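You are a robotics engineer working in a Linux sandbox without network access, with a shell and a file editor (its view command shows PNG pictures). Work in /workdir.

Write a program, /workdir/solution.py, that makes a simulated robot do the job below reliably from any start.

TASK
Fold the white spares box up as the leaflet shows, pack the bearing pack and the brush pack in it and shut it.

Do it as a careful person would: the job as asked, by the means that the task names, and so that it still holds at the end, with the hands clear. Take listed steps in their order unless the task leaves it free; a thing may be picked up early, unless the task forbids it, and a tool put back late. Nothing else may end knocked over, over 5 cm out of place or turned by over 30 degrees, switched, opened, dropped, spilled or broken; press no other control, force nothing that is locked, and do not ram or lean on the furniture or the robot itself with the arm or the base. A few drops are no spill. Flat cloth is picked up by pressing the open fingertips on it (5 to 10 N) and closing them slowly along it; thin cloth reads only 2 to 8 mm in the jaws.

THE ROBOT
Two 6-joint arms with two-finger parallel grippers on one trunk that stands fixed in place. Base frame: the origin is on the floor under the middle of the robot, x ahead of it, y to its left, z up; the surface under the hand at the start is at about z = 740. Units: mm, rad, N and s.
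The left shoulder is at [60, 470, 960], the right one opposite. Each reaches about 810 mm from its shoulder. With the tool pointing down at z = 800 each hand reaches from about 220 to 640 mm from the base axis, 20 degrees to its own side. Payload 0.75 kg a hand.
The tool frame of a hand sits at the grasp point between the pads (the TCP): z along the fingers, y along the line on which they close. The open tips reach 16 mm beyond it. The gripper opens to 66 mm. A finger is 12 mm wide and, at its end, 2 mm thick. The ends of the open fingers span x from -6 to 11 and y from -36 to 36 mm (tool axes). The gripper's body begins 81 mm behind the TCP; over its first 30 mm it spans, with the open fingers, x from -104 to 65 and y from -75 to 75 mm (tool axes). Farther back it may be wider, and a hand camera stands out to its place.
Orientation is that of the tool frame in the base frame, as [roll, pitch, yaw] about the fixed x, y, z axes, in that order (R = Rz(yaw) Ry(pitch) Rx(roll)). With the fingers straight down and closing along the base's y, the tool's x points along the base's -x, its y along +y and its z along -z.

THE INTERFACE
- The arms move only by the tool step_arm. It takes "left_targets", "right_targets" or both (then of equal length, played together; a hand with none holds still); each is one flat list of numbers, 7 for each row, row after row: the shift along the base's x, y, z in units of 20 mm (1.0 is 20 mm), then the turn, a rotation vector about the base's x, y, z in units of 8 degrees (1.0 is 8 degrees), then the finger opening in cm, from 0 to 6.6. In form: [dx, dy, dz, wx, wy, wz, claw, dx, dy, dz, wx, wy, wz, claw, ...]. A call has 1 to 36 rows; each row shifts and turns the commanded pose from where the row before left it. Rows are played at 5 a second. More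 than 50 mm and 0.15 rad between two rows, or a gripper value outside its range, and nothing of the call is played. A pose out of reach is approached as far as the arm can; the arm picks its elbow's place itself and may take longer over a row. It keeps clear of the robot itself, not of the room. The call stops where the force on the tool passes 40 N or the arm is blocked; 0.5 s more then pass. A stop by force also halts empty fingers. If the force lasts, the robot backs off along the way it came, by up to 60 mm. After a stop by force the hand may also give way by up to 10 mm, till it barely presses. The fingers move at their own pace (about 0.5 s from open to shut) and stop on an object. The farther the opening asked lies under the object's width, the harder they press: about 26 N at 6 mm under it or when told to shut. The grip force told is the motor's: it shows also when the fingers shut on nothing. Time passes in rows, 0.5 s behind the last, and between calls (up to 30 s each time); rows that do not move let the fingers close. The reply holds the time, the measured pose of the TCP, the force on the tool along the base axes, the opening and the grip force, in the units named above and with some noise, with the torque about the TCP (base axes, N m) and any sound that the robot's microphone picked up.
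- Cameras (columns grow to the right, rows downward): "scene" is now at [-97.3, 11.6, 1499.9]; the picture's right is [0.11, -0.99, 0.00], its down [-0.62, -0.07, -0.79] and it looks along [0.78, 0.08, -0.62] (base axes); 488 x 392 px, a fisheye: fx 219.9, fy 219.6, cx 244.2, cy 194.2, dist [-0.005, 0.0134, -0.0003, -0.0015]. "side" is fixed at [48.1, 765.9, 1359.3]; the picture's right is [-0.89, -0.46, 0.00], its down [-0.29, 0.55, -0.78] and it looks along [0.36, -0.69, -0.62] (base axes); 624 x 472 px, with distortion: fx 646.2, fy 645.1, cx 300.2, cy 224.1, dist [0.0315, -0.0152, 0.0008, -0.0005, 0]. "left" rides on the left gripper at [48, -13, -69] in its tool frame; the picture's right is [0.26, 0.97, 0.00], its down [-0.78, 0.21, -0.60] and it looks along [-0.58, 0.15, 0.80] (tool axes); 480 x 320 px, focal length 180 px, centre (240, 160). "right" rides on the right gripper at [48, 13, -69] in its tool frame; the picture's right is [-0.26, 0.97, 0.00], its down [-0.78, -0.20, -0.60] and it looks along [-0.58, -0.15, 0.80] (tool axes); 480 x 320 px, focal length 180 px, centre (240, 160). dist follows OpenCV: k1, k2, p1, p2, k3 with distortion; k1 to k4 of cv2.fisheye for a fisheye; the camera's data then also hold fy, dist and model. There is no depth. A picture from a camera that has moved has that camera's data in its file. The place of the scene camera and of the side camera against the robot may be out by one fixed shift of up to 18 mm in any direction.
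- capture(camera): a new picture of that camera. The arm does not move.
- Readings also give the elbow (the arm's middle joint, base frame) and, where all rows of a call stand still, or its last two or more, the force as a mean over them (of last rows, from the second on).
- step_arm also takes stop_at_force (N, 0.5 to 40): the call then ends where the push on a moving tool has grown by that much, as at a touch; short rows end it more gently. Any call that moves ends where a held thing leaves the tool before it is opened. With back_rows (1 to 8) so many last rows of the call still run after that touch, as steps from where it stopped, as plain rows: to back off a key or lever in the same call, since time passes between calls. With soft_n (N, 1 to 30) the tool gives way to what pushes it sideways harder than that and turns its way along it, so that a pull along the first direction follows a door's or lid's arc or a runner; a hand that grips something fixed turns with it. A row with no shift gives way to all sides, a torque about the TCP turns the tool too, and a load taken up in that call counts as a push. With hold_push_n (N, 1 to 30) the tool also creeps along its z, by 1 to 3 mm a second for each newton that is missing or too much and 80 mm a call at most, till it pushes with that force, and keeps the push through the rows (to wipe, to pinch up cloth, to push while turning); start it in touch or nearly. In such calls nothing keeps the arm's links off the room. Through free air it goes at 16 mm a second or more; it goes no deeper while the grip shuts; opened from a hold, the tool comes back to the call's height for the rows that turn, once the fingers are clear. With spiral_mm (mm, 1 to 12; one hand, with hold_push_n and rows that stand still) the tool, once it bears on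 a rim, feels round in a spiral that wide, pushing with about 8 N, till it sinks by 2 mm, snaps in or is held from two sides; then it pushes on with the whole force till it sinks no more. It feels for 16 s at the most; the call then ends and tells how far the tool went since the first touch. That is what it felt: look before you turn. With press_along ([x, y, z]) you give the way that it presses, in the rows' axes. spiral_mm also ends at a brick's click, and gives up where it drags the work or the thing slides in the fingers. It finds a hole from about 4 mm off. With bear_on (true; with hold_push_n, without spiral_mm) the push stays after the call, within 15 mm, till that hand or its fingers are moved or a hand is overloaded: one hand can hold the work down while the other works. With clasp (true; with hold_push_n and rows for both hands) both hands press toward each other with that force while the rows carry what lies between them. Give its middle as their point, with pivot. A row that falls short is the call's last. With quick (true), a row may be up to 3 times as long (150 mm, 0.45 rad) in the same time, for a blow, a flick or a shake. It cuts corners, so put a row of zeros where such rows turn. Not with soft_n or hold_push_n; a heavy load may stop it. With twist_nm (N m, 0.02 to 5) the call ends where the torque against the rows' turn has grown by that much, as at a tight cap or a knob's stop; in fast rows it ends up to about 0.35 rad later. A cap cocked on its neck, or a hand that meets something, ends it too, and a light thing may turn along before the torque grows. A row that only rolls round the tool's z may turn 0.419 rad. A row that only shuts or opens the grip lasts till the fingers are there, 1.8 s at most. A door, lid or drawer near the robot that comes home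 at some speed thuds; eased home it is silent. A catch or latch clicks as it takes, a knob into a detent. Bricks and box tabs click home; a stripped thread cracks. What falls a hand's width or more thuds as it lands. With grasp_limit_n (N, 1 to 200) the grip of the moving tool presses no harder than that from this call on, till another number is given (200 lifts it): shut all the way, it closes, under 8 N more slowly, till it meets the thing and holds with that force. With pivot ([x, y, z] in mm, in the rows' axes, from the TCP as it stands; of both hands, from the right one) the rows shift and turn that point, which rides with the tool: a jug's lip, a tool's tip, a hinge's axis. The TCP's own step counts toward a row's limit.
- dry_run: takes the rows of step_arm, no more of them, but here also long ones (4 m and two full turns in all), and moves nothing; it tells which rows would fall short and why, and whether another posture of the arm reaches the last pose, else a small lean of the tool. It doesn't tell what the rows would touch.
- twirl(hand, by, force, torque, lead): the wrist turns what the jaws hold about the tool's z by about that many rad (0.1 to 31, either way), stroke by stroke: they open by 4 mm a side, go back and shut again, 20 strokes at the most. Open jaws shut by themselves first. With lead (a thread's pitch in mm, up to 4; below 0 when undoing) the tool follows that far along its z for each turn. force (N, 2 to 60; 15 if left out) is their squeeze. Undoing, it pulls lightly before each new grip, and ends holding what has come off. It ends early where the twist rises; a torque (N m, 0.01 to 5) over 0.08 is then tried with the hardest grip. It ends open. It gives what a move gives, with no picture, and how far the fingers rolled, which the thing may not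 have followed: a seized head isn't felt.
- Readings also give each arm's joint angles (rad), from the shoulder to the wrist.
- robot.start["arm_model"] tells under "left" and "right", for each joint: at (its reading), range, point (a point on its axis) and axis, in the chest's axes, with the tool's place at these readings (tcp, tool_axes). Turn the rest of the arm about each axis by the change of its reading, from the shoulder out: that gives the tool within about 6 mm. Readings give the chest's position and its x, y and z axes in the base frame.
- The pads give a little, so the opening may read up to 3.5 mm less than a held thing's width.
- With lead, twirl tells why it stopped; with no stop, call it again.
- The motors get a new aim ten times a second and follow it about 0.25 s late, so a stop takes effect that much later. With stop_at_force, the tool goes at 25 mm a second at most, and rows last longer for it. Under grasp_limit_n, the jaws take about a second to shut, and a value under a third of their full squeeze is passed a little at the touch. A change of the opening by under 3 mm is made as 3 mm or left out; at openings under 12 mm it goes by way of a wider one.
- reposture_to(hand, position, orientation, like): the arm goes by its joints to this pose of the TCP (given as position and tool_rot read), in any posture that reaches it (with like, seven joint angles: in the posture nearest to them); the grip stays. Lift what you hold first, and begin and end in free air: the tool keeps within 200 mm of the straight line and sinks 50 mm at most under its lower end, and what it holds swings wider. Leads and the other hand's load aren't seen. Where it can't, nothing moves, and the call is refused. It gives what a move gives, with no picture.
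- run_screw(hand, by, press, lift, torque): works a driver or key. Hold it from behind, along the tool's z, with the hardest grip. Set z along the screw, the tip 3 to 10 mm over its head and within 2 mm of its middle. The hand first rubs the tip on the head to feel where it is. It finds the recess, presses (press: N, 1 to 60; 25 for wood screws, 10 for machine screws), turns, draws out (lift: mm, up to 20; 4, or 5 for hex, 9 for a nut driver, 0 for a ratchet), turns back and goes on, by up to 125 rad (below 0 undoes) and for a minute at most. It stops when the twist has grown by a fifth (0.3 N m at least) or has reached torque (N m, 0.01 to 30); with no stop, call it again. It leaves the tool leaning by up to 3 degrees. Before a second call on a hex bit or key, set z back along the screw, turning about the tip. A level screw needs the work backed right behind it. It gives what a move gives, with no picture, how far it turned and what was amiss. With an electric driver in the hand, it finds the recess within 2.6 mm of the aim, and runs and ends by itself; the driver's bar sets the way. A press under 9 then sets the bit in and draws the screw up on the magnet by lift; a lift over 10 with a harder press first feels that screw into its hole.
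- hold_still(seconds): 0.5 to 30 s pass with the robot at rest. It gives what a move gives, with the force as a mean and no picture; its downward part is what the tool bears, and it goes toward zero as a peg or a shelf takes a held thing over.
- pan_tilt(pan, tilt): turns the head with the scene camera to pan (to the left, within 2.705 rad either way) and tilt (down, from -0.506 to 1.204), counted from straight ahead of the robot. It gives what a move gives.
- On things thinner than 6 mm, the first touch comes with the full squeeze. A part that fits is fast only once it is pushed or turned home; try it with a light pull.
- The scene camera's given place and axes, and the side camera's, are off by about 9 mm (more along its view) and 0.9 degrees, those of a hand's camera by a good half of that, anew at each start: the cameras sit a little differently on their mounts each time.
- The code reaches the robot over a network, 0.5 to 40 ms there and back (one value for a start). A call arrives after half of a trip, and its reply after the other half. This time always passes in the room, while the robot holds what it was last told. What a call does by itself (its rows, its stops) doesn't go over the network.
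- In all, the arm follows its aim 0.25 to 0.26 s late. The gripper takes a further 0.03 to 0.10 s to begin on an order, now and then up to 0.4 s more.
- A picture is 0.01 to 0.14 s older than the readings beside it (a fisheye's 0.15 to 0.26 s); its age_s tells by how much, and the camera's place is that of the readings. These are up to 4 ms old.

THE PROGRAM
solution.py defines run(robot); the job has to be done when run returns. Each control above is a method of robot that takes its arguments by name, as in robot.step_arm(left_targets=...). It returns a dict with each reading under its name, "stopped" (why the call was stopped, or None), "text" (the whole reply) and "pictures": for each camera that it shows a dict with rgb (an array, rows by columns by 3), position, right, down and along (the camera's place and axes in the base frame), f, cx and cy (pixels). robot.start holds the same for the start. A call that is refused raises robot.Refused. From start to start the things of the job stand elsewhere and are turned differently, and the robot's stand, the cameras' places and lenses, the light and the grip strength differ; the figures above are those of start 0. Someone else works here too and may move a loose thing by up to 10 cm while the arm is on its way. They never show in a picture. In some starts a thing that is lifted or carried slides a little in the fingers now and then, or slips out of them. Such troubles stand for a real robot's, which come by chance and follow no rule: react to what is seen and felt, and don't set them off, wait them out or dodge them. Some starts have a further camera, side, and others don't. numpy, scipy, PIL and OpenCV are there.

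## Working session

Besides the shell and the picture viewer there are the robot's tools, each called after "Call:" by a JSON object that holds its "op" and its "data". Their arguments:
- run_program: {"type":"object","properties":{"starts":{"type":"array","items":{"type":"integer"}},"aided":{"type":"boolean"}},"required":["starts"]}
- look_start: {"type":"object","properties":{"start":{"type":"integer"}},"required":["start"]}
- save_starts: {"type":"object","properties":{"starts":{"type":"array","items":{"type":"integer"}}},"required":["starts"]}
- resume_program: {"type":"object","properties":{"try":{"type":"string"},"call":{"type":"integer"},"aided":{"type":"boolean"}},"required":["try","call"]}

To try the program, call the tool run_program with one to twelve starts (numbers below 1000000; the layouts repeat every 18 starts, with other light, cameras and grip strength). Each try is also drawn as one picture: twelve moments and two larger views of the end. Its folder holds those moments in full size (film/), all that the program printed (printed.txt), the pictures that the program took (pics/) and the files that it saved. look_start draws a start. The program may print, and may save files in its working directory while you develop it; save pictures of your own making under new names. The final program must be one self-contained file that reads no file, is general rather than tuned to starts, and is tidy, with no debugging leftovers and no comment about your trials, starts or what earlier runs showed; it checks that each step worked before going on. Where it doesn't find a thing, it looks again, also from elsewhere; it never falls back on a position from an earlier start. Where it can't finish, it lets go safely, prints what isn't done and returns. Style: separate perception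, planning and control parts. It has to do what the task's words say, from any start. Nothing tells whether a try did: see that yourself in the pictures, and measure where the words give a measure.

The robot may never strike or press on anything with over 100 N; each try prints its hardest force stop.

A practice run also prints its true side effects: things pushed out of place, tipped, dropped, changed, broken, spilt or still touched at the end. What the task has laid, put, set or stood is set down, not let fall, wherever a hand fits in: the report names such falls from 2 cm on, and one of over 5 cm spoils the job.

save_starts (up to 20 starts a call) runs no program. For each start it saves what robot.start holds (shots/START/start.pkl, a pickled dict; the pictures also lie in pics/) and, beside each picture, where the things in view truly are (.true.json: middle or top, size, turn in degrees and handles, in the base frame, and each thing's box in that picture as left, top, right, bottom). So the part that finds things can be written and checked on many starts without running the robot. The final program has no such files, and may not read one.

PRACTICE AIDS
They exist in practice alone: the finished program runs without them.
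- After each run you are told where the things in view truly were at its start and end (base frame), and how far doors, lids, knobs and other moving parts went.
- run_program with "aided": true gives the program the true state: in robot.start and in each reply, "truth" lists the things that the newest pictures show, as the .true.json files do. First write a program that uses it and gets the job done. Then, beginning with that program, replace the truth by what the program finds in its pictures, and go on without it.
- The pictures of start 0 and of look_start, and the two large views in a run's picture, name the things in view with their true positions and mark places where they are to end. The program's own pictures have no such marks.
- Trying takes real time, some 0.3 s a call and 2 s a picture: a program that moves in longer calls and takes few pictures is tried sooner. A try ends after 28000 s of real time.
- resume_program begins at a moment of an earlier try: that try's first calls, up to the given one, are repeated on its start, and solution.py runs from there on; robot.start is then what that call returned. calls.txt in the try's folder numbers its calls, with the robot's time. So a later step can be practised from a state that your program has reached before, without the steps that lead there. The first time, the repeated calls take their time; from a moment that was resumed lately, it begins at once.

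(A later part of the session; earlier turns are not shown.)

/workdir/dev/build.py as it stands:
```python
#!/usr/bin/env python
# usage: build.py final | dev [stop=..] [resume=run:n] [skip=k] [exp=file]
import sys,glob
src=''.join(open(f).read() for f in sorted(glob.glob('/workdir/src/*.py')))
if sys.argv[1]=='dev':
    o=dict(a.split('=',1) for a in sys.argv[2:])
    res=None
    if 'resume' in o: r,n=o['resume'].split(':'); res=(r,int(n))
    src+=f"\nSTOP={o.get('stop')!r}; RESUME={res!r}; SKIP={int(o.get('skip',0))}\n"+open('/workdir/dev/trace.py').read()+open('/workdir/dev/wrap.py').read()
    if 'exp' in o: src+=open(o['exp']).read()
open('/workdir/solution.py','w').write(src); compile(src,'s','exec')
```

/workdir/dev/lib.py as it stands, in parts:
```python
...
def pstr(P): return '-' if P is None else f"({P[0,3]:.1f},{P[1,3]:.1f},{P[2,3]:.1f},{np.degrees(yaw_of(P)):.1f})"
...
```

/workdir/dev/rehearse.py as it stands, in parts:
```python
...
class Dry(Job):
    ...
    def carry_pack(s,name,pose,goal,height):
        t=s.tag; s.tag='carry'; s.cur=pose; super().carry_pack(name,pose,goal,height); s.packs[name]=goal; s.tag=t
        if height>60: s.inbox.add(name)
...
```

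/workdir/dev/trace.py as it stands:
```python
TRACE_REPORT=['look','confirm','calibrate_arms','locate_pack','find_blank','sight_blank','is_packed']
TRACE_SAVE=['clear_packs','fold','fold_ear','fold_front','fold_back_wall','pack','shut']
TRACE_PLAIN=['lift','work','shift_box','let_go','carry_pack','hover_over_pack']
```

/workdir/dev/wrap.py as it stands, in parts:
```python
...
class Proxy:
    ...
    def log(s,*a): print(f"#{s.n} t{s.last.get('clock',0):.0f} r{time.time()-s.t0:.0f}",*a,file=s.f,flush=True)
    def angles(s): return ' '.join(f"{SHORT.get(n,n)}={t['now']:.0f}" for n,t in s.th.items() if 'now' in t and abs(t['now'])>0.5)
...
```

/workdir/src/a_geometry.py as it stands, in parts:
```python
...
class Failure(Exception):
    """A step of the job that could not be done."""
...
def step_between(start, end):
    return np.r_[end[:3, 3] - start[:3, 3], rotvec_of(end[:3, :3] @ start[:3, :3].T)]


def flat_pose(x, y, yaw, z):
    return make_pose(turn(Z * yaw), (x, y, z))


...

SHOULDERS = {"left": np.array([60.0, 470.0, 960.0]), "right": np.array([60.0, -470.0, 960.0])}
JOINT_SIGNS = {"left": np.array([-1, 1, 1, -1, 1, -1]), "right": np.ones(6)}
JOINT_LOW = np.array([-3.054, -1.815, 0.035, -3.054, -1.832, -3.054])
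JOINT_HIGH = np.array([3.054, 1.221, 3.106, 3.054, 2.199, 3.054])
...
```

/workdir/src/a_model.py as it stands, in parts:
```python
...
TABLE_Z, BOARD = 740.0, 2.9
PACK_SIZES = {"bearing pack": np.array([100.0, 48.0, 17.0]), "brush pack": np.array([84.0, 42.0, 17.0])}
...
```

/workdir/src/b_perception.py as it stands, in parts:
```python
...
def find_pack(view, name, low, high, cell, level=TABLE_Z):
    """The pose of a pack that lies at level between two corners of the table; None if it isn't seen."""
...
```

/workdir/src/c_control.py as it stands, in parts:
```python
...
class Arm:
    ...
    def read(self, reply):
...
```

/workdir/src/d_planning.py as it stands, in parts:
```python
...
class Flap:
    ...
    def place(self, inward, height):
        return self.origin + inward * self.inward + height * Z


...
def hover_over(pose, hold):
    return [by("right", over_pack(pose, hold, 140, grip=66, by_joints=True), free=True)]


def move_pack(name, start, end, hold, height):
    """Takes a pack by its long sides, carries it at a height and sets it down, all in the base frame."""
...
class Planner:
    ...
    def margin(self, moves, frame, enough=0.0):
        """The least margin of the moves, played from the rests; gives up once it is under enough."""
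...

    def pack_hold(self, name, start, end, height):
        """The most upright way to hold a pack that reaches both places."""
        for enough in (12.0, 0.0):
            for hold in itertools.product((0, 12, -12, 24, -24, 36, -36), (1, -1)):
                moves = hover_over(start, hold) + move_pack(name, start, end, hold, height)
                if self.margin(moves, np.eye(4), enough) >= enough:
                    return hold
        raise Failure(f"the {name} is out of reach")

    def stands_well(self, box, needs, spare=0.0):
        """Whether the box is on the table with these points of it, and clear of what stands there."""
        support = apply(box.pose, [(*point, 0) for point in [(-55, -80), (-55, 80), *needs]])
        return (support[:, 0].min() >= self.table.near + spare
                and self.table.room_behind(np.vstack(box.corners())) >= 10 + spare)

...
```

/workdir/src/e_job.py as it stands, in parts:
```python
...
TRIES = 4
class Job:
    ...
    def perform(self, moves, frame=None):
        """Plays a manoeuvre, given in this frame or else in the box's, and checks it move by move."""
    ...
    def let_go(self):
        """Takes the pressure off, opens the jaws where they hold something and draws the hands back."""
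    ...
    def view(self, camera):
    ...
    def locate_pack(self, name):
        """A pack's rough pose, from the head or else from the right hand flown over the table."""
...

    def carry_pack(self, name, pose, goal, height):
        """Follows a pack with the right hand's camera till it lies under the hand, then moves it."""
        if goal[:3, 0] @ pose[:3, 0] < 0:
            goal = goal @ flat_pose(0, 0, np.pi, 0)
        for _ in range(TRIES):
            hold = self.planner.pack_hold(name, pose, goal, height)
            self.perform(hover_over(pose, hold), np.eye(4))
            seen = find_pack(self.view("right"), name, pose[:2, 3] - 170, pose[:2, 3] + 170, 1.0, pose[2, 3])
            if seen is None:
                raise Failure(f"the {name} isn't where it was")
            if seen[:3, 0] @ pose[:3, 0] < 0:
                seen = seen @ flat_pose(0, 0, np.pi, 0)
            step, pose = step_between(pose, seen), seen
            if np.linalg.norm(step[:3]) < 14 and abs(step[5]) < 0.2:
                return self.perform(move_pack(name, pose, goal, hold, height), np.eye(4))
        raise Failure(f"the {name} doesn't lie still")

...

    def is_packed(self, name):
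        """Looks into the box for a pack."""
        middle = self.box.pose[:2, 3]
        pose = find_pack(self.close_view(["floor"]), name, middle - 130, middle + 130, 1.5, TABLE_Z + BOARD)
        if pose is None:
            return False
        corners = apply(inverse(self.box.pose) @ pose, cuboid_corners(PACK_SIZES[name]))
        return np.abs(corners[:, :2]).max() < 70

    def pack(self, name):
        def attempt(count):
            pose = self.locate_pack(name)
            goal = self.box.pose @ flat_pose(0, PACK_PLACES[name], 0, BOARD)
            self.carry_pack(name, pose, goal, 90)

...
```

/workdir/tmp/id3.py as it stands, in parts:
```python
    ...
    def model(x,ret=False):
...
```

```bash
cd /workdir && cat > tmp/t3.py <<'E'
import sys; sys.path.insert(0,'/workdir/dev')
from rehearse import *
d=Dry(5); T=d.planner.table; print(np.c_[T.ys,T.far][::8].T)
for n,p in d.packs.items():
  for gx in (315,450,585):
    g=flat_pose(gx,-360,0,740); print(n,gx,[round(d.planner.margin(hover_over(p,h)+move_pack(n,p,g,h,35),np.eye(4),-99)) if d.planner.margin(hover_over(p,h)+move_pack(n,p,g,h,35),np.eye(4),-99)>-999 else None for h in itertools.product((0,12,-12,24,-24,36),(1,-1))])
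E
python tmp/t3.py
```

```text
[[-296. -264. -232. -200. -168. -136. -104.  -72.  -40.   -8.   24.   56.   88.  120.  152.  184.  216.  248.  280.  312.  344.  376.]
 [ 896.  896.  896.  896.  896.  896.  896.  896.  896.  624.  624.  636.  632.  628.  624.  896.  612.  604.  600.  624.  596.  592.]]
bearing pack 315 [17, 17, -9, -9, 43, 10, -7, -33, 42, 3, None, -35]
bearing pack 450 [32, 11, 13, -6, 49, 4, -13, -33, 35, 2, -19, -35]
bearing pack 585 [25, 4, 14, -6, 5, 2, -6, -33, None, None, -19, -35]
brush pack 315 [None, None, -9, -9, None, None, -7, -33, None, None, None, -34]
brush pack 450 [None, None, -3, -3, None, None, -13, -13, None, None, -4, -4]
brush pack 585 [None, None, -3, -3, None, None, 9, 9, None, None, -14, -14]
```

```bash
cd /workdir && python - <<'E'
p='src/d_planning.py'; s=open(p).read()
i=s.index("    def pack_hold("); j=s.index("    def stands_well(")
s=s[:i]+'''    def pack_hold(self, name, start, ends, height):
        """The most upright way to hold a pack that reaches one of the ends, and that end."""
        for enough in (10.0, 0.0):
            for lean_deg, end, flip in itertools.product((0, 8, -8, 16, -16, 24, -24, 32, -32), ends, (1, -1)):
                hold, end = (lean_deg, flip), turned_like(end, start)
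                moves = hover_over(start, hold) + move_pack(name, start, end, hold, height)
                if self.margin(moves, np.eye(4), enough) >= enough:
                    return hold, end
        raise Failure(f"the {name} is out of reach")

'''+s[j:]
open(p,'w').write(s)
p='src/a_geometry.py'; s=open(p).read()
s=s.replace('''

SHOULDERS =''','''

def turned_like(pose, model):
    """The pose, or the pose turned half round, whichever is nearer to the model."""
    return pose if pose[:3, 0] @ model[:3, 0] > 0 else pose @ flat_pose(0, 0, np.pi, 0)


SHOULDERS =''')
open(p,'w').write(s)
p='src/e_job.py'; s=open(p).read()
i=s.index("    def carry_pack"); j=s.index("    def is_packed")
s=s[:i]+'''    def carry_pack(self, name, pose, goals, height):
        """Follows a pack with the right hand's camera till it lies under the hand, then moves it to a goal."""
        for _ in range(TRIES):
            hold, goal = self.planner.pack_hold(name, pose, goals, height)
            self.perform(hover_over(pose, hold), np.eye(4))
            seen = find_pack(self.view("right"), name, pose[:2, 3] - 170, pose[:2, 3] + 170, 1.0, pose[2, 3])
            if seen is None:
                raise Failure(f"the {name} isn't where it was")
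            step, pose = step_between(pose, turned_like(seen, pose)), turned_like(seen, pose)
            if np.linalg.norm(step[:3]) < 14 and abs(step[5]) < 0.2:
                return self.perform(move_pack(name, pose, goal, hold, height), np.eye(4))
        raise Failure(f"the {name} doesn't lie still")

    def clear_packs(self):
        """Lays the packs aside where they would be in the way of the folding."""
        table = self.planner.table
        if self.box.angles["back wall"] > 30:
            return
        aside = max(table.right + 80, -370)
        places = [flat_pose(x, aside, yaw, TABLE_Z)
                  for x in np.arange(max(table.near + 70, 320), 610, 35) for yaw in (0, -0.4, 0.4)]
        for _ in range(2 * TRIES):
            poses = {name: self.locate_pack(name) for name in PACK_SIZES}
            waiting = [name for name in poses if poses[name][1, 3] > aside + 45]
            if not waiting:
                return
            name = min(waiting, key=lambda name: poses[name][0, 3])
            pose, (second,) = poses.pop(name), poses.values()
            free = [place for place in places if np.linalg.norm(place[:2, 3] - second[:2, 3]) > 120]
            try:
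                self.carry_pack(name, pose, free, 35)
            except Failure:
                self.let_go()
        raise Failure("the packs can't be laid aside")

'''+s[j:]
s=s.replace("self.carry_pack(name, pose, goal, 90)","self.carry_pack(name, pose, [goal], 90)")
open(p,'w').write(s)
p='dev/rehearse.py'; s=open(p).read()
s=s.replace("s.packs[name]=goal;","s.packs[name]=s.planner.pack_hold(name,pose,goal,height)[1]; s.out.append(name[:2]+str(s.planner.pack_hold(name,pose,goal,height)[0])+pstr(s.packs[name]));")
open(p,'w').write(s)
E
(timeout 550 python dev/rehearse.py 1 5 3  > tmp/r1.txt 2>&1 &  timeout 550 python dev/rehearse.py 6 12 17 > tmp/r2.txt 2>&1; wait); cat tmp/r1.txt tmp/r2.txt | cut -c1-600
```

```text
1 (449.0,91.0,740.0,4.5) near 336.0 right -504.0 far 704.0 sim 963s cpu 7s be(0, 1)(406.0,-370.0,740.0,0.0) br(24, 1)(546.0,-370.0,740.0,-22.9) [L^>475,100,4] [R^>415,85,4] [I^>400,-30,0] [RB>400,30,0] [F>445,10,-10] [K>407,-130,0] [LW^>422,-70,-10] [RW^>407,-115,0] [B>400,-30,0] be(0, 1)(400.0,-46.0,742.9,-0.0) br(8, 1)(400.0,9.0,742.9,-0.0)
     
5 (464.0,157.0,740.0,9.4) near 240.0 right -496.0 far 592.0 sim 885s cpu 7s be(0, 1)(320.0,-370.0,740.0,0.0) br(16, 1)(460.0,-370.0,740.0,0.0) [L>415,85,9] [I^>400,-30,0] [RB>400,30,0] [K>392,-130,0] [B>385,-30,0] be(0, 1)(385.0,-46.0,742.9,-0.0) br(8, 1)(385.0,9.0,742.9,-0.0)
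     
3 (428.0,100.0,740.0,-7.8) near 288.0 right -548.0 far 644.0 sim 947s cpu 6s be(0, 1)(358.0,-370.0,740.0,0.0) br(8, 1)(498.0,-370.0,740.0,0.0) [R^>385,85,-8] [R>430,115,-8] [I^>400,-30,0] [RB>400,30,0] [K>392,-130,0] [LW^>422,-130,0] [RW^>392,-130,0] [B>385,-30,0] be(0, 1)(385.0,-46.0,742.9,0.0) br(8, 1)(385.0,9.0,742.9,0.0)
     
6 (321.0,182.0,740.0,12.2) near 240.0 right -500.0 far 548.0 sim 896s cpu 6s be(0, -1)(320.0,-370.0,740.0,0.0) br(0, 1)(460.0,-370.0,740.0,0.0) [L^>415,85,12] [I^>400,-30,0] [RB>400,30,0] [K>392,-130,0] [B>385,-30,0] be(0, 1)(385.0,-46.0,742.9,-0.0) br(8, 1)(385.0,9.0,742.9,-0.0)
     
12 (424.0,135.0,740.0,26.6) near 236.0 right -556.0 far 624.0 sim 887s cpu 6s br(0, 1)(320.0,-370.0,740.0,0.0) be(0, 1)(460.0,-370.0,740.0,0.0) [L>430,40,27] [I^>400,-30,0] [RB>400,30,0] [K>392,-130,0] [B>385,-30,0] be(0, 1)(385.0,-46.0,742.9,-0.0) br(0, 1)(385.0,9.0,742.9,-0.0)
     
17 (420.0,94.0,740.0,-3.5) near 292.0 right -552.0 far 652.0 sim 913s cpu 6s be(0, 1)(362.0,-370.0,740.0,0.0) br(8, 1)(502.0,-370.0,740.0,0.0) [I^>400,-30,0] [RB>400,30,0] [K>392,-130,0] [LW^>422,-130,0] [RW^>392,-130,0] [B>385,-30,0] be(0, 1)(385.0,-46.0,742.9,0.0) br(8, 1)(385.0,9.0,742.9,0.0)
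     
```

```bash
cd /workdir && python dev/build.py dev
```

```text
(no output)
```

Call:
{"op": "run_program", "data": {"starts": [0,7,12,3], "aided": true}}

```text
start 0: the program ran to its end; ended at 436 s after 249 calls; force stops 0; side effects: none; picture: runs/044_start0/film.png
truly, at the start (base frame, mm): white spares box middle [426.0, 119.0, 741.0], turned -10.0 degrees; bearing pack middle [370.0, -135.0, 748.0], turned -9.0 degrees; white spares box inside top [427.0, 121.0, 743.0], turned -10.0 degrees; brush pack middle [488.0, -161.0, 748.0], turned -16.0 degrees; white spares box left side middle [319.0, 138.0, 741.0], turned to -0.0 degrees (shut 90.0, open 0.0); white spares box back wall middle [445.0, 227.0, 741.0], turned to -0.0 degrees (shut 90.0, open 0.0); white spares box left back ear middle [338.0, 244.0, 741.0], turned to 0.0 degrees (shut 90.0, open 0.0); white spares box front wall middle [407.0, 11.0, 741.0], turned to -0.0 degrees (shut 90.0, open 0.0); white spares box left front ear middle [300.0, 32.0, 741.0], turned to -0.0 degrees (shut 90.0, open 0.0); white spares box right side middle [534.0, 100.0, 741.0], turned to -0.0 degrees (shut 90.0, open 0.0); white spares box right back ear middle [552.0, 206.0, 741.0], turned to 0.0 degrees (shut 90.0, open 0.0); white spares box lid middle [463.0, 329.0, 741.0], turned to 0.0 degrees (shut 90.0, open 0.0); white spares box left lid wing middle [367.0, 349.0, 741.0], turned to 0.0 degrees (shut 90.0, open 0.0); white spares box wall top middle [402.0, -19.0, 741.0], turned to -0.0 degrees (shut 90.0, open 0.0); white spares box inner wall middle [396.0, -49.0, 741.0], turned to -0.0 degrees (shut 90.0, open 0.0); white spares box right front ear middle [515.0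, -6.0, 741.0], turned to -0.0 degrees (shut 90.0, open 0.0)
truly, at the end (base frame, mm): white spares box middle [411.0, -34.0, 742.0], turned 0.0 degrees; bearing pack middle [324.0, -371.0, 748.0], turned 0.0 degrees; white spares box inside top [411.0, -32.0, 743.0], turned 0.0 degrees; brush pack middle [464.0, -371.0, 748.0], turned 0.0 degrees; white spares box lid flap middle [409.0, 279.0, 742.0], turned to 0.0 degrees (shut 90.0, open 0.0); white spares box inner wall middle [412.0, -203.0, 751.0], turned to 19.4 degrees (shut 90.0, open 0.0); white spares box left lid wing middle [312.0, 182.0, 742.0], turned to 0.1 degrees (shut 90.0, open 0.0); white spares box wall top middle [412.0, -174.0, 742.0], turned to 0.5 degrees (shut 90.0, open 0.0); white spares box lid middle [410.0, 179.0, 741.0], turned to 0.0 degrees (shut 90.0, open 0.0); white spares box left front ear middle [357.0, -113.0, 771.0], turned to 88.5 degrees (shut 90.0, open 0.0); white spares box front wall middle [412.0, -143.0, 742.0], turned to -0.0 degrees (shut 90.0, open 0.0); white spares box right front ear middle [497.0, -141.0, 769.0], turned to -1.1 degrees (shut 90.0, open 0.0); white spares box right lid wing middle [508.0, 183.0, 742.0], turned to 0.2 degrees (shut 90.0, open 0.0); white spares box left back ear middle [323.0, 73.0, 769.0], turned to -6.7 degrees (shut 90.0, open 0.0); white spares box back wall middle [411.0, 75.0, 741.0], turned to 0.0 degrees (shut 90.0, open 0.0); white spares box left side middle [327.0, -34.0, 769.0], turned to 85.0 degrees (shut 90.0, open 0.0)
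truly, parts that move: white spares box left side turns from 90 (shut) to 0 (open) degrees: -0 at the start, -0 to 142.9 on the way, 85 at the end; white spares box back wall turns from 90 (shut) to 0 (open) degrees: -0 at the start, -0 to 0.4 on the way, 0 at the end; white spares box left back ear turns from 90 (shut) to 0 (open) degrees: 0 at the start, -18.5 to 0.1 on the way, -6.7 at the end; white spares box front wall turns from 90 (shut) to 0 (open) degrees: -0 at the start, -0.2 to 0.3 on the way, -0 at the end; white spares box left front ear turns from 90 (shut) to 0 (open) degrees: -0 at the start, -18.5 to 149.7 on the way, 88.5 at the end; white spares box right side turns from 90 (shut) to 0 (open) degrees: -0 at the start, -0 to 141.6 on the way, 83.2 at the end; white spares box right back ear turns from 90 (shut) to 0 (open) degrees: 0 at the start, -14.3 to 0.1 on the way, -1.1 at the end; white spares box lid turns from 90 (shut) to 0 (open) degrees: 0 at the start, -0.2 to 0.2 on the way, 0 at the end
Not done: folding the box, packing the bearing pack, packing the brush pack, shutting the box (the left front ear doesn't stay in: the right hand doesn't hold what it should).

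start 7: the program ran to its end; ended at 455 s after 266 calls; force stops 0; side effects: none; picture: runs/044_start7/film.png
truly, at the start (base frame, mm): white spares box middle [476.0, 82.0, 741.0], turned 12.0 degrees; bearing pack middle [326.0, -228.0, 748.0], turned 3.0 degrees; white spares box inside top [475.0, 83.0, 743.0], turned 12.0 degrees; brush pack middle [459.0, -205.0, 748.0], turned 6.0 degrees; white spares box left front ear middle [392.0, -46.0, 741.0], turned to -0.0 degrees (shut 90.0, open 0.0); white spares box left back ear middle [346.0, 164.0, 741.0], turned to 0.0 degrees (shut 90.0, open 0.0); white spares box inner wall middle [512.0, -85.0, 741.0], turned to -0.0 degrees (shut 90.0, open 0.0); white spares box left side middle [369.0, 59.0, 741.0], turned to -0.0 degrees (shut 90.0, open 0.0); white spares box wall top middle [506.0, -55.0, 741.0], turned to -0.0 degrees (shut 90.0, open 0.0); white spares box front wall middle [499.0, -25.0, 741.0], turned to -0.0 degrees (shut 90.0, open 0.0); white spares box left lid wing middle [334.0, 273.0, 741.0], turned to 0.0 degrees (shut 90.0, open 0.0); white spares box back wall middle [453.0, 189.0, 741.0], turned to -0.0 degrees (shut 90.0, open 0.0); white spares box lid middle [430.0, 290.0, 741.0], turned to 0.0 degrees (shut 90.0, open 0.0); white spares box right front ear middle [605.0, 0.0, 741.0], turned to -0.0 degrees (shut 90.0, open 0.0); white spares box right back ear middle [559.0, 210.0, 741.0], turned to 0.0 degrees (shut 90.0, open 0.0); white spares box right side middle [582.0, 105.0, 741.0], turned to -0.0 degrees (shut 90.0, open 0.0)
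truly, at the end (base frame, mm): white spares box middle [406.0, -31.0, 742.0], turned 0.0 degrees; bearing pack middle [318.0, -373.0, 748.0], turned 0.0 degrees; white spares box inside top [406.0, -30.0, 743.0], turned 0.0 degrees; brush pack middle [458.0, -374.0, 748.0], turned -1.0 degrees; white spares box lid flap middle [404.0, 281.0, 742.0], turned to 0.0 degrees (shut 90.0, open 0.0); white spares box left lid wing middle [306.0, 185.0, 742.0], turned to 0.1 degrees (shut 90.0, open 0.0); white spares box inner wall middle [407.0, -200.0, 751.0], turned to 18.8 degrees (shut 90.0, open 0.0); white spares box lid middle [405.0, 182.0, 741.0], turned to -0.0 degrees (shut 90.0, open 0.0); white spares box wall top middle [407.0, -171.0, 742.0], turned to 1.0 degrees (shut 90.0, open 0.0); white spares box left front ear middle [352.0, -110.0, 771.0], turned to 88.7 degrees (shut 90.0, open 0.0); white spares box front wall middle [406.0, -141.0, 742.0], turned to -0.0 degrees (shut 90.0, open 0.0); white spares box right lid wing middle [503.0, 186.0, 742.0], turned to 0.2 degrees (shut 90.0, open 0.0); white spares box left back ear middle [317.0, 76.0, 769.0], turned to -8.2 degrees (shut 90.0, open 0.0); white spares box right front ear middle [493.0, -138.0, 769.0], turned to -4.5 degrees (shut 90.0, open 0.0); white spares box back wall middle [405.0, 78.0, 741.0], turned to 0.0 degrees (shut 90.0, open 0.0); white spares box left side middle [322.0, -32.0, 769.0], turned to 85.3 degrees (shut 90.0, open 0.0)
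truly, parts that move: white spares box left front ear turns from 90 (shut) to 0 (open) degrees: -0 at the start, -20.3 to 149.7 on the way, 88.7 at the end; white spares box left back ear turns from 90 (shut) to 0 (open) degrees: 0 at the start, -20.3 to 0.2 on the way, -8.2 at the end; white spares box inner wall turns from 90 (shut) to 0 (open) degrees: -0 at the start, -0 to 42 on the way, 18.8 at the end; white spares box left side turns from 90 (shut) to 0 (open) degrees: -0 at the start, -0 to 143.6 on the way, 85.3 at the end; white spares box wall top turns from 90 (shut) to 0 (open) degrees: -0 at the start, -0.1 to 10.7 on the way, 1 at the end; white spares box front wall turns from 90 (shut) to 0 (open) degrees: -0 at the start, -0.2 to 0.4 on the way, -0 at the end; white spares box left lid wing turns from 90 (shut) to 0 (open) degrees: 0 at the start, 0 to 0.1 on the way, 0.1 at the end; white spares box back wall turns from 90 (shut) to 0 (open) degrees: -0 at the start, -0 to 0.4 on the way, 0 at the end
Not done: folding the box, packing the bearing pack, packing the brush pack, shutting the box (the left front ear doesn't stay in: the right hand doesn't hold what it should).

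start 12: the program ran to its end; ended at 542 s after 313 calls; force stops 2, the hardest at 40 N; side effects: none; picture: runs/044_start12/film.png
truly, at the start (base frame, mm): white spares box middle [424.0, 135.0, 741.0], turned 27.0 degrees; bearing pack middle [322.0, -236.0, 748.0], turned -19.0 degrees; white spares box inside top [423.0, 137.0, 743.0], turned 27.0 degrees; brush pack middle [319.0, -84.0, 748.0], turned -12.0 degrees; white spares box left front ear middle [375.0, -10.0, 741.0], turned to -0.0 degrees (shut 90.0, open 0.0); white spares box left side middle [327.0, 86.0, 741.0], turned to -0.0 degrees (shut 90.0, open 0.0); white spares box left back ear middle [279.0, 182.0, 741.0], turned to 0.0 degrees (shut 90.0, open 0.0); white spares box back wall middle [375.0, 233.0, 741.0], turned to -0.0 degrees (shut 90.0, open 0.0); white spares box inner wall middle [501.0, -17.0, 741.0], turned to -0.0 degrees (shut 90.0, open 0.0); white spares box wall top middle [487.0, 10.0, 741.0], turned to -0.0 degrees (shut 90.0, open 0.0); white spares box left lid wing middle [239.0, 285.0, 741.0], turned to 0.0 degrees (shut 90.0, open 0.0); white spares box front wall middle [473.0, 37.0, 741.0], turned to -0.0 degrees (shut 90.0, open 0.0); white spares box lid middle [329.0, 326.0, 741.0], turned to 0.0 degrees (shut 90.0, open 0.0); white spares box right side middle [522.0, 184.0, 741.0], turned to -0.0 degrees (shut 90.0, open 0.0); white spares box right back ear middle [473.0, 280.0, 741.0], turned to 0.0 degrees (shut 90.0, open 0.0); white spares box right front ear middle [570.0, 88.0, 741.0], turned to -0.0 degrees (shut 90.0, open 0.0)
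truly, at the end (base frame, mm): white spares box middle [414.0, -41.0, 742.0], turned 0.0 degrees; bearing pack middle [463.0, -371.0, 748.0], turned 0.0 degrees; white spares box inside top [414.0, -39.0, 743.0], turned 0.0 degrees; brush pack middle [317.0, -371.0, 748.0], turned -9.0 degrees; white spares box lid flap middle [412.0, 272.0, 741.0], turned to -0.0 degrees (shut 90.0, open 0.0); white spares box inner wall middle [416.0, -210.0, 750.0], turned to 18.0 degrees (shut 90.0, open 0.0); white spares box left lid wing middle [314.0, 175.0, 742.0], turned to 0.1 degrees (shut 90.0, open 0.0); white spares box wall top middle [415.0, -181.0, 742.0], turned to 0.9 degrees (shut 90.0, open 0.0); white spares box lid middle [412.0, 173.0, 741.0], turned to 0.0 degrees (shut 90.0, open 0.0); white spares box left front ear middle [361.0, -120.0, 771.0], turned to 88.8 degrees (shut 90.0, open 0.0); white spares box front wall middle [415.0, -150.0, 742.0], turned to -0.0 degrees (shut 90.0, open 0.0); white spares box right lid wing middle [511.0, 177.0, 742.0], turned to 0.1 degrees (shut 90.0, open 0.0); white spares box right front ear middle [504.0, -147.0, 769.0], turned to -10.8 degrees (shut 90.0, open 0.0); white spares box left back ear middle [325.0, 66.0, 769.0], turned to -9.9 degrees (shut 90.0, open 0.0); white spares box left side middle [331.0, -41.0, 769.0], turned to 85.9 degrees (shut 90.0, open 0.0); white spares box back wall middle [413.0, 69.0, 741.0], turned to 0.0 degrees (shut 90.0, open 0.0)
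truly, parts that move: white spares box left front ear turns from 90 (shut) to 0 (open) degrees: -0 at the start, -23.7 to 150 on the way, 88.8 at the end; white spares box left side turns from 90 (shut) to 0 (open) degrees: -0 at the start, -0 to 144.8 on the way, 85.9 at the end; white spares box left back ear turns from 90 (shut) to 0 (open) degrees: 0 at the start, -23.6 to 0.4 on the way, -9.9 at the end; white spares box back wall turns from 90 (shut) to 0 (open) degrees: -0 at the start, -0.1 to 0.7 on the way, 0 at the end; white spares box inner wall turns from 90 (shut) to 0 (open) degrees: -0 at the start, -0.1 to 41 on the way, 18 at the end; white spares box wall top turns from 90 (shut) to 0 (open) degrees: -0 at the start, -0.2 to 12.5 on the way, 0.9 at the end; white spares box left lid wing turns from 90 (shut) to 0 (open) degrees: 0 at the start, 0 to 0.1 on the way, 0.1 at the end; white spares box front wall turns from 90 (shut) to 0 (open) degrees: -0 at the start, -0.2 to 0.8 on the way, -0 at the end
Not done: folding the box, packing the bearing pack, packing the brush pack, shutting the box (the left front ear doesn't stay in: the right hand doesn't hold what it should).

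start 3: the program ran to its end; ended at 434 s after 252 calls; force stops 1, the hardest at 40 N; side effects: none; picture: runs/044_start3/film.png
truly, at the start (base frame, mm): white spares box middle [428.0, 100.0, 741.0], turned -8.0 degrees; bearing pack middle [387.0, -228.0, 748.0], turned 28.0 degrees; white spares box inside top [428.0, 102.0, 743.0], turned -8.0 degrees; brush pack middle [562.0, -166.0, 748.0], turned -1.0 degrees; white spares box inner wall middle [405.0, -69.0, 741.0], turned to -0.0 degrees (shut 90.0, open 0.0); white spares box wall top middle [409.0, -39.0, 741.0], turned to -0.0 degrees (shut 90.0, open 0.0); white spares box front wall middle [413.0, -8.0, 741.0], turned to -0.0 degrees (shut 90.0, open 0.0); white spares box left side middle [320.0, 115.0, 741.0], turned to -0.0 degrees (shut 90.0, open 0.0); white spares box left front ear middle [305.0, 9.0, 741.0], turned to -0.0 degrees (shut 90.0, open 0.0); white spares box right front ear middle [521.0, -21.0, 741.0], turned to -0.0 degrees (shut 90.0, open 0.0); white spares box left back ear middle [334.0, 222.0, 741.0], turned to 0.0 degrees (shut 90.0, open 0.0); white spares box back wall middle [443.0, 209.0, 741.0], turned to -0.0 degrees (shut 90.0, open 0.0); white spares box left lid wing middle [360.0, 328.0, 741.0], turned to 0.0 degrees (shut 90.0, open 0.0); white spares box right side middle [536.0, 85.0, 741.0], turned to -0.0 degrees (shut 90.0, open 0.0); white spares box lid middle [457.0, 312.0, 741.0], turned to 0.0 degrees (shut 90.0, open 0.0); white spares box right back ear middle [550.0, 192.0, 741.0], turned to 0.0 degrees (shut 90.0, open 0.0)
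truly, at the end (base frame, mm): white spares box middle [402.0, -28.0, 742.0], turned -1.0 degrees; bearing pack middle [355.0, -372.0, 748.0], turned -1.0 degrees; white spares box inside top [402.0, -26.0, 743.0], turned -1.0 degrees; brush pack middle [491.0, -372.0, 748.0], turned -1.0 degrees; white spares box lid flap middle [407.0, 285.0, 742.0], turned to 0.0 degrees (shut 90.0, open 0.0); white spares box left lid wing middle [307.0, 191.0, 742.0], turned to 0.1 degrees (shut 90.0, open 0.0); white spares box inner wall middle [399.0, -197.0, 750.0], turned to 17.7 degrees (shut 90.0, open 0.0); white spares box lid middle [405.0, 186.0, 741.0], turned to -0.0 degrees (shut 90.0, open 0.0); white spares box wall top middle [400.0, -168.0, 742.0], turned to 0.4 degrees (shut 90.0, open 0.0); white spares box left front ear middle [346.0, -106.0, 771.0], turned to 88.5 degrees (shut 90.0, open 0.0); white spares box front wall middle [400.0, -137.0, 742.0], turned to -0.0 degrees (shut 90.0, open 0.0); white spares box right lid wing middle [504.0, 187.0, 742.0], turned to 0.1 degrees (shut 90.0, open 0.0); white spares box left back ear middle [315.0, 81.0, 769.0], turned to -10.1 degrees (shut 90.0, open 0.0); white spares box right front ear middle [486.0, -136.0, 769.0], turned to -1.0 degrees (shut 90.0, open 0.0); white spares box back wall middle [404.0, 82.0, 741.0], turned to 0.0 degrees (shut 90.0, open 0.0); white spares box left side middle [318.0, -26.0, 769.0], turned to 85.5 degrees (shut 90.0, open 0.0)
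truly, parts that move: white spares box inner wall turns from 90 (shut) to 0 (open) degrees: -0 at the start, -0.1 to 40.7 on the way, 17.7 at the end; white spares box wall top turns from 90 (shut) to 0 (open) degrees: -0 at the start, -0.1 to 12.5 on the way, 0.4 at the end; white spares box front wall turns from 90 (shut) to 0 (open) degrees: -0 at the start, -0.2 to 0.9 on the way, -0 at the end; white spares box left side turns from 90 (shut) to 0 (open) degrees: -0 at the start, -0 to 144.8 on the way, 85.5 at the end; white spares box left front ear turns from 90 (shut) to 0 (open) degrees: -0 at the start, -23.7 to 149.7 on the way, 88.5 at the end; white spares box right front ear turns from 90 (shut) to 0 (open) degrees: -0 at the start, -8.5 to 0.3 on the way, -1 at the end; white spares box left back ear turns from 90 (shut) to 0 (open) degrees: 0 at the start, -23.6 to 0.1 on the way, -10.1 at the end; white spares box back wall turns from 90 (shut) to 0 (open) degrees: -0 at the start, -0 to 0.8 on the way, 0 at the end
Not done: folding the box, packing the bearing pack, packing the brush pack, shutting the box (the left front ear doesn't stay in: the right hand doesn't hold what it should).
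```

```bash
cd /workdir && cat > dev/lg.sh <<'E'
#!/bin/bash
# lg.sh run [from-call] [to-call] [v]
d=$(ls -d /workdir/runs/$1 | head -1)
awk -v a=${2:-0} -v b=${3:-99999} '{n=substr($1,2)+0; if (substr($1,1,1)!="#" || (n>=a && n<=b)) print}' $d/log.txt | sed -E 's/ r[0-9]+ +/ /; s/ +/ /g; s/\[ /[/g; s/\.\]/]/g; s/\. / /g' | if [ -z "$4" ]; then grep -v -e ' free ' -e ' TOUCH ' -e sight_blank -e '-- work' -e locate_pack; else cat; fi | cut -c1-230
E
dev/lg.sh 044_start12 35 | grep -v ' fit ' | head -90
```

```text
#35 t59 CHECKPOINT clear_packs call 35
#38 t60 -- carry_pack brush pack 35
#43 t66 FAIL in carry_pack brush pack 35 : the right hand doesn't hold what it should
#43 t66 -- let_go 
#48 t71 -- carry_pack brush pack 35
#54 t80 !! stopped in row 2 (right hand): the held thing left the tool; the commanded pose is now the measured one
#54 t80 FAIL in carry_pack brush pack 35 : a move was stopped
#54 t80 -- let_go 
#55 t81 !! stopped in row 1 (right hand): the held thing left the tool; the commanded pose is now the measured one
#59 t86 -- carry_pack brush pack 35
#73 t112 -- carry_pack bearing pack 35
#88 t128 CHECKPOINT fold left side 86 7 call 88
#88 t128 -- lift left side
#90 t131 >> confirm left cpu0.1 (420.1,134.1,739.2,26.7) err [-4.1 -1.1 -0.8 0.2] 
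#101 t151 >> look cpu0.3 (421.0,136.1,739.2,26.7) err [-2.4 1 -0.8 0.1] L=1/0
#104 t157 >> confirm left cpu0.0 (419.2,133.8,739.2,26.5) err [-4.2 -1.4 -0.8 -0.1] L=1/0
#107 t161 !! stopped in row 4 (left hand): the force on the tool passed its limit at 40 N (the readings are from after the stop); the commanded pose is now the measured one
#107 t161 FAIL in work : a move was stopped
#107 t161 -- let_go 
#112 t169 >> look cpu0.3 (419.2,137.9,739.2,26.9) err [-4.3 2.8 -0.8 0.3] L=1/0
#115 t176 >> confirm left cpu0.1 (418.7,134.7,739.2,26.6) err [-4.7 -0.5 -0.8 -0.1] L=1/0
#126 t196 >> look cpu0.3 (418.7,135.5,739.2,26.7) err [-3.3 1.5 -0.8 0.4] L=2/0
#129 t202 >> confirm left cpu0.1 (417.8,132.8,739.2,26.5) err [-4.2 -1.2 -0.8 0.2] L=2/0
#140 t224 >> look cpu0.3 (419.6,133.8,739.2,27.3) err [-3.3 1.8 -0.8 0.4] L=30/30
#141 t226 CHECKPOINT clear_packs call 141
#144 t229 -- shift_box 
#146 t232 >> confirm left cpu0.1 (418.0,131.6,739.2,27.0) err [-4.8 -0.4 -0.8 0 ] L=30/30
#150 t237 !! stopped in row 10 (left hand): the force on the tool passed its limit at 40 N (the readings are from after the stop); the commanded pose is now the measured one
#150 t237 FAIL in shift_box : a move was stopped
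#150 t237 FAIL in work : a move was stopped
#150 t237 -- let_go 
#155 t246 >> look cpu0.3 (433.3,79.2,739.2,26.5) err [-2.7 0.4 -0.8 0.4] L=29/30
#157 t248 >> confirm right cpu0.1 (433.3,79.2,739.2,26.5) err [-2.7 0.4 -0.8 0.4] L=29/30
#162 t254 >> confirm left cpu0.1 (431.7,76.3,739.2,26.2) err [-4.3 -2.3 -0.8 -0.1] L=29/30
#174 t281 >> look cpu0.3 (429.3,76.6,739.2,25.1) err [-5.1 0.2 -0.8 -0 ] L=87/86 LF=0/-10 LB=0/-10
#175 t283 CHECKPOINT fold right side 86 7 call 175
#175 t283 -- lift right side
#178 t289 >> confirm left cpu0.1 (429.1,75.9,739.2,25.2) err [-5.3 -0.5 -0.8 0.1] L=87/86 LF=0/-10 LB=0/-10
#189 t310 >> look cpu0.2 (430.8,76.4,739.2,25.8) err [-3.2 0.2 -0.8 0.4] L=85/86 LF=0/-10 LB=0/-10 R=25/25
#191 t314 >> confirm right cpu0.1 (430.8,76.4,739.2,25.8) err [-3.2 0.2 -0.8 0.4] L=85/86 LF=0/-10 LB=0/-10 R=25/25
#196 t319 >> confirm left cpu0.1 (429.4,75.3,739.2,25.4) err [-4.8 -0.9 -0.8 -0.1] L=85/86 LF=0/-10 LB=0/-10 R=25/25
#209 t352 >> look cpu0.3 (427.6,76.5,739.2,26.8) err [-3.6 0.3 -0.8 0.2] L=85/86 LF=0/-10 LB=0/-10 R=85/86 RF=0/-11 RB=0/-11
#209 t352 -- lift inner wall
#210 t354 CHECKPOINT clear_packs call 210
#213 t358 -- shift_box 
#215 t362 >> confirm left cpu0.1 (427.6,76.5,739.2,26.8) err [-3.6 0.3 -0.8 0.2] L=85/86 LF=0/-10 LB=0/-10 R=85/86 RF=0/-11 RB=0/-11
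#223 t376 >> look cpu0.2 (402.0,-29.9,739.2,1.3) err [-2.6 0.5 -0.8 0.2] L=86/86 LF=0/-10 LB=0/-10 R=85/86 RF=0/-11 RB=0/-11
#225 t378 >> confirm right cpu0.1 (401.6,-29.5,739.2,1.0) err [-3 0.9 -0.8 -0.1] L=86/86 LF=0/-10 LB=0/-10 R=85/86 RF=0/-11 RB=0/-11
#235 t399 >> look cpu0.2 (400.5,-28.1,739.2,1.3) err [-4.1 2.3 -0.8 0.2] I=14/18 L=84/86 LF=0/-10 LB=0/-10 R=85/86 RF=0/-11 RB=0/-11
#236 t400 CHECKPOINT fold_ear left front ear 89 call 236
#239 t409 >> confirm left cpu0.1 (400.5,-28.1,739.2,1.3) err [-4.1 2.3 -0.8 0.2] I=14/18 L=84/86 LF=0/-10 LB=0/-10 R=85/86 RF=0/-11 RB=0/-11
#244 t416 >> confirm right cpu0.1 (400.5,-28.1,739.2,1.3) err [-6.3 4.3 -0.8 0.4] I=14/18 L=84/86 LF=0/-10 LB=0/-10 R=85/86 RF=0/-11 RB=0/-11
#256 t446 >> look cpu0.3 (403.6,-30.1,739.2,0.8) err [-2.8 2.5 -0.8 0.5] I=17/18 L=86/86 LF=-3/89 LB=0/-10 R=85/86 RF=0/-11 RB=0/-11
#259 t452 >> confirm left cpu0.1 (403.6,-30.1,739.2,0.8) err [-2.8 2.5 -0.8 0.5] I=17/18 L=86/86 LF=-3/89 LB=0/-10 R=85/86 RF=0/-11 RB=0/-11
#264 t460 >> confirm right cpu0.1 (403.6,-30.1,739.2,0.8) err [-3 4.3 -0.8 0.5] I=17/18 L=86/86 LF=-3/89 LB=0/-10 R=85/86 RF=0/-11 RB=0/-11
#266 t462 FAIL in work : the right hand doesn't hold what it should
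#266 t462 -- let_go 
#274 t477 >> look cpu0.3 (404.2,-32.8,739.2,0.9) err [-3.6 2.6 -0.8 0.3] I=19/18 L=86/86 LF=-2/89 LB=0/-10 R=84/86 RF=0/-11 RB=0/-11
#277 t483 >> confirm left cpu0.1 (404.2,-32.8,739.2,0.9) err [-3.6 2.6 -0.8 0.3] I=19/18 L=86/86 LF=-2/89 LB=0/-10 R=84/86 RF=0/-11 RB=0/-11
#282 t490 >> confirm right cpu0.1 (404.2,-32.8,739.2,0.9) err [-5.2 4.6 -0.8 0.5] I=19/18 L=86/86 LF=-2/89 LB=0/-10 R=84/86 RF=0/-11 RB=0/-11
#284 t493 FAIL in work : the right hand doesn't hold what it should
#284 t493 -- let_go 
#292 t507 >> look cpu0.3 (407.8,-35.6,739.2,0.7) err [-2.6 1 -0.8 0.4] I=20/18 L=86/86 LF=-2/89 LB=0/-10 R=84/86 RF=0/-11 RB=0/-11
#295 t513 >> confirm left cpu0.1 (407.8,-35.6,739.2,0.7) err [-2.6 1 -0.8 0.4] I=20/18 L=86/86 LF=-2/89 LB=0/-10 R=84/86 RF=0/-11 RB=0/-11
#300 t521 >> confirm right cpu0.1 (407.8,-35.6,739.2,0.7) err [-4.6 4.4 -0.8 0.2] I=20/18 L=86/86 LF=-2/89 LB=0/-10 R=84/86 RF=0/-11 RB=0/-11
#302 t523 FAIL in work : the right hand doesn't hold what it should
#302 t523 -- let_go 
#310 t538 >> look cpu0.3 (411.1,-38.5,739.2,0.8) err [-3.1 2.1 -0.8 0.3] I=20/18 L=86/86 LF=-2/89 LB=0/-10 R=84/86 RF=0/-11 RB=0/-11
#310 t538 FAIL in fold_ear left front ear 89 : the left front ear doesn't stay in: the right hand doesn't hold what it should
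#310 t538 -- let_go 
#313 t542 >> end (411.1,-38.5,739.2,0.8) err [-3 2 -0.8 0.2] I=20/18 L=86/86 LF=-2/89 LB=0/-10 R=84/86 RF=0/-11 RB=0/-11
```

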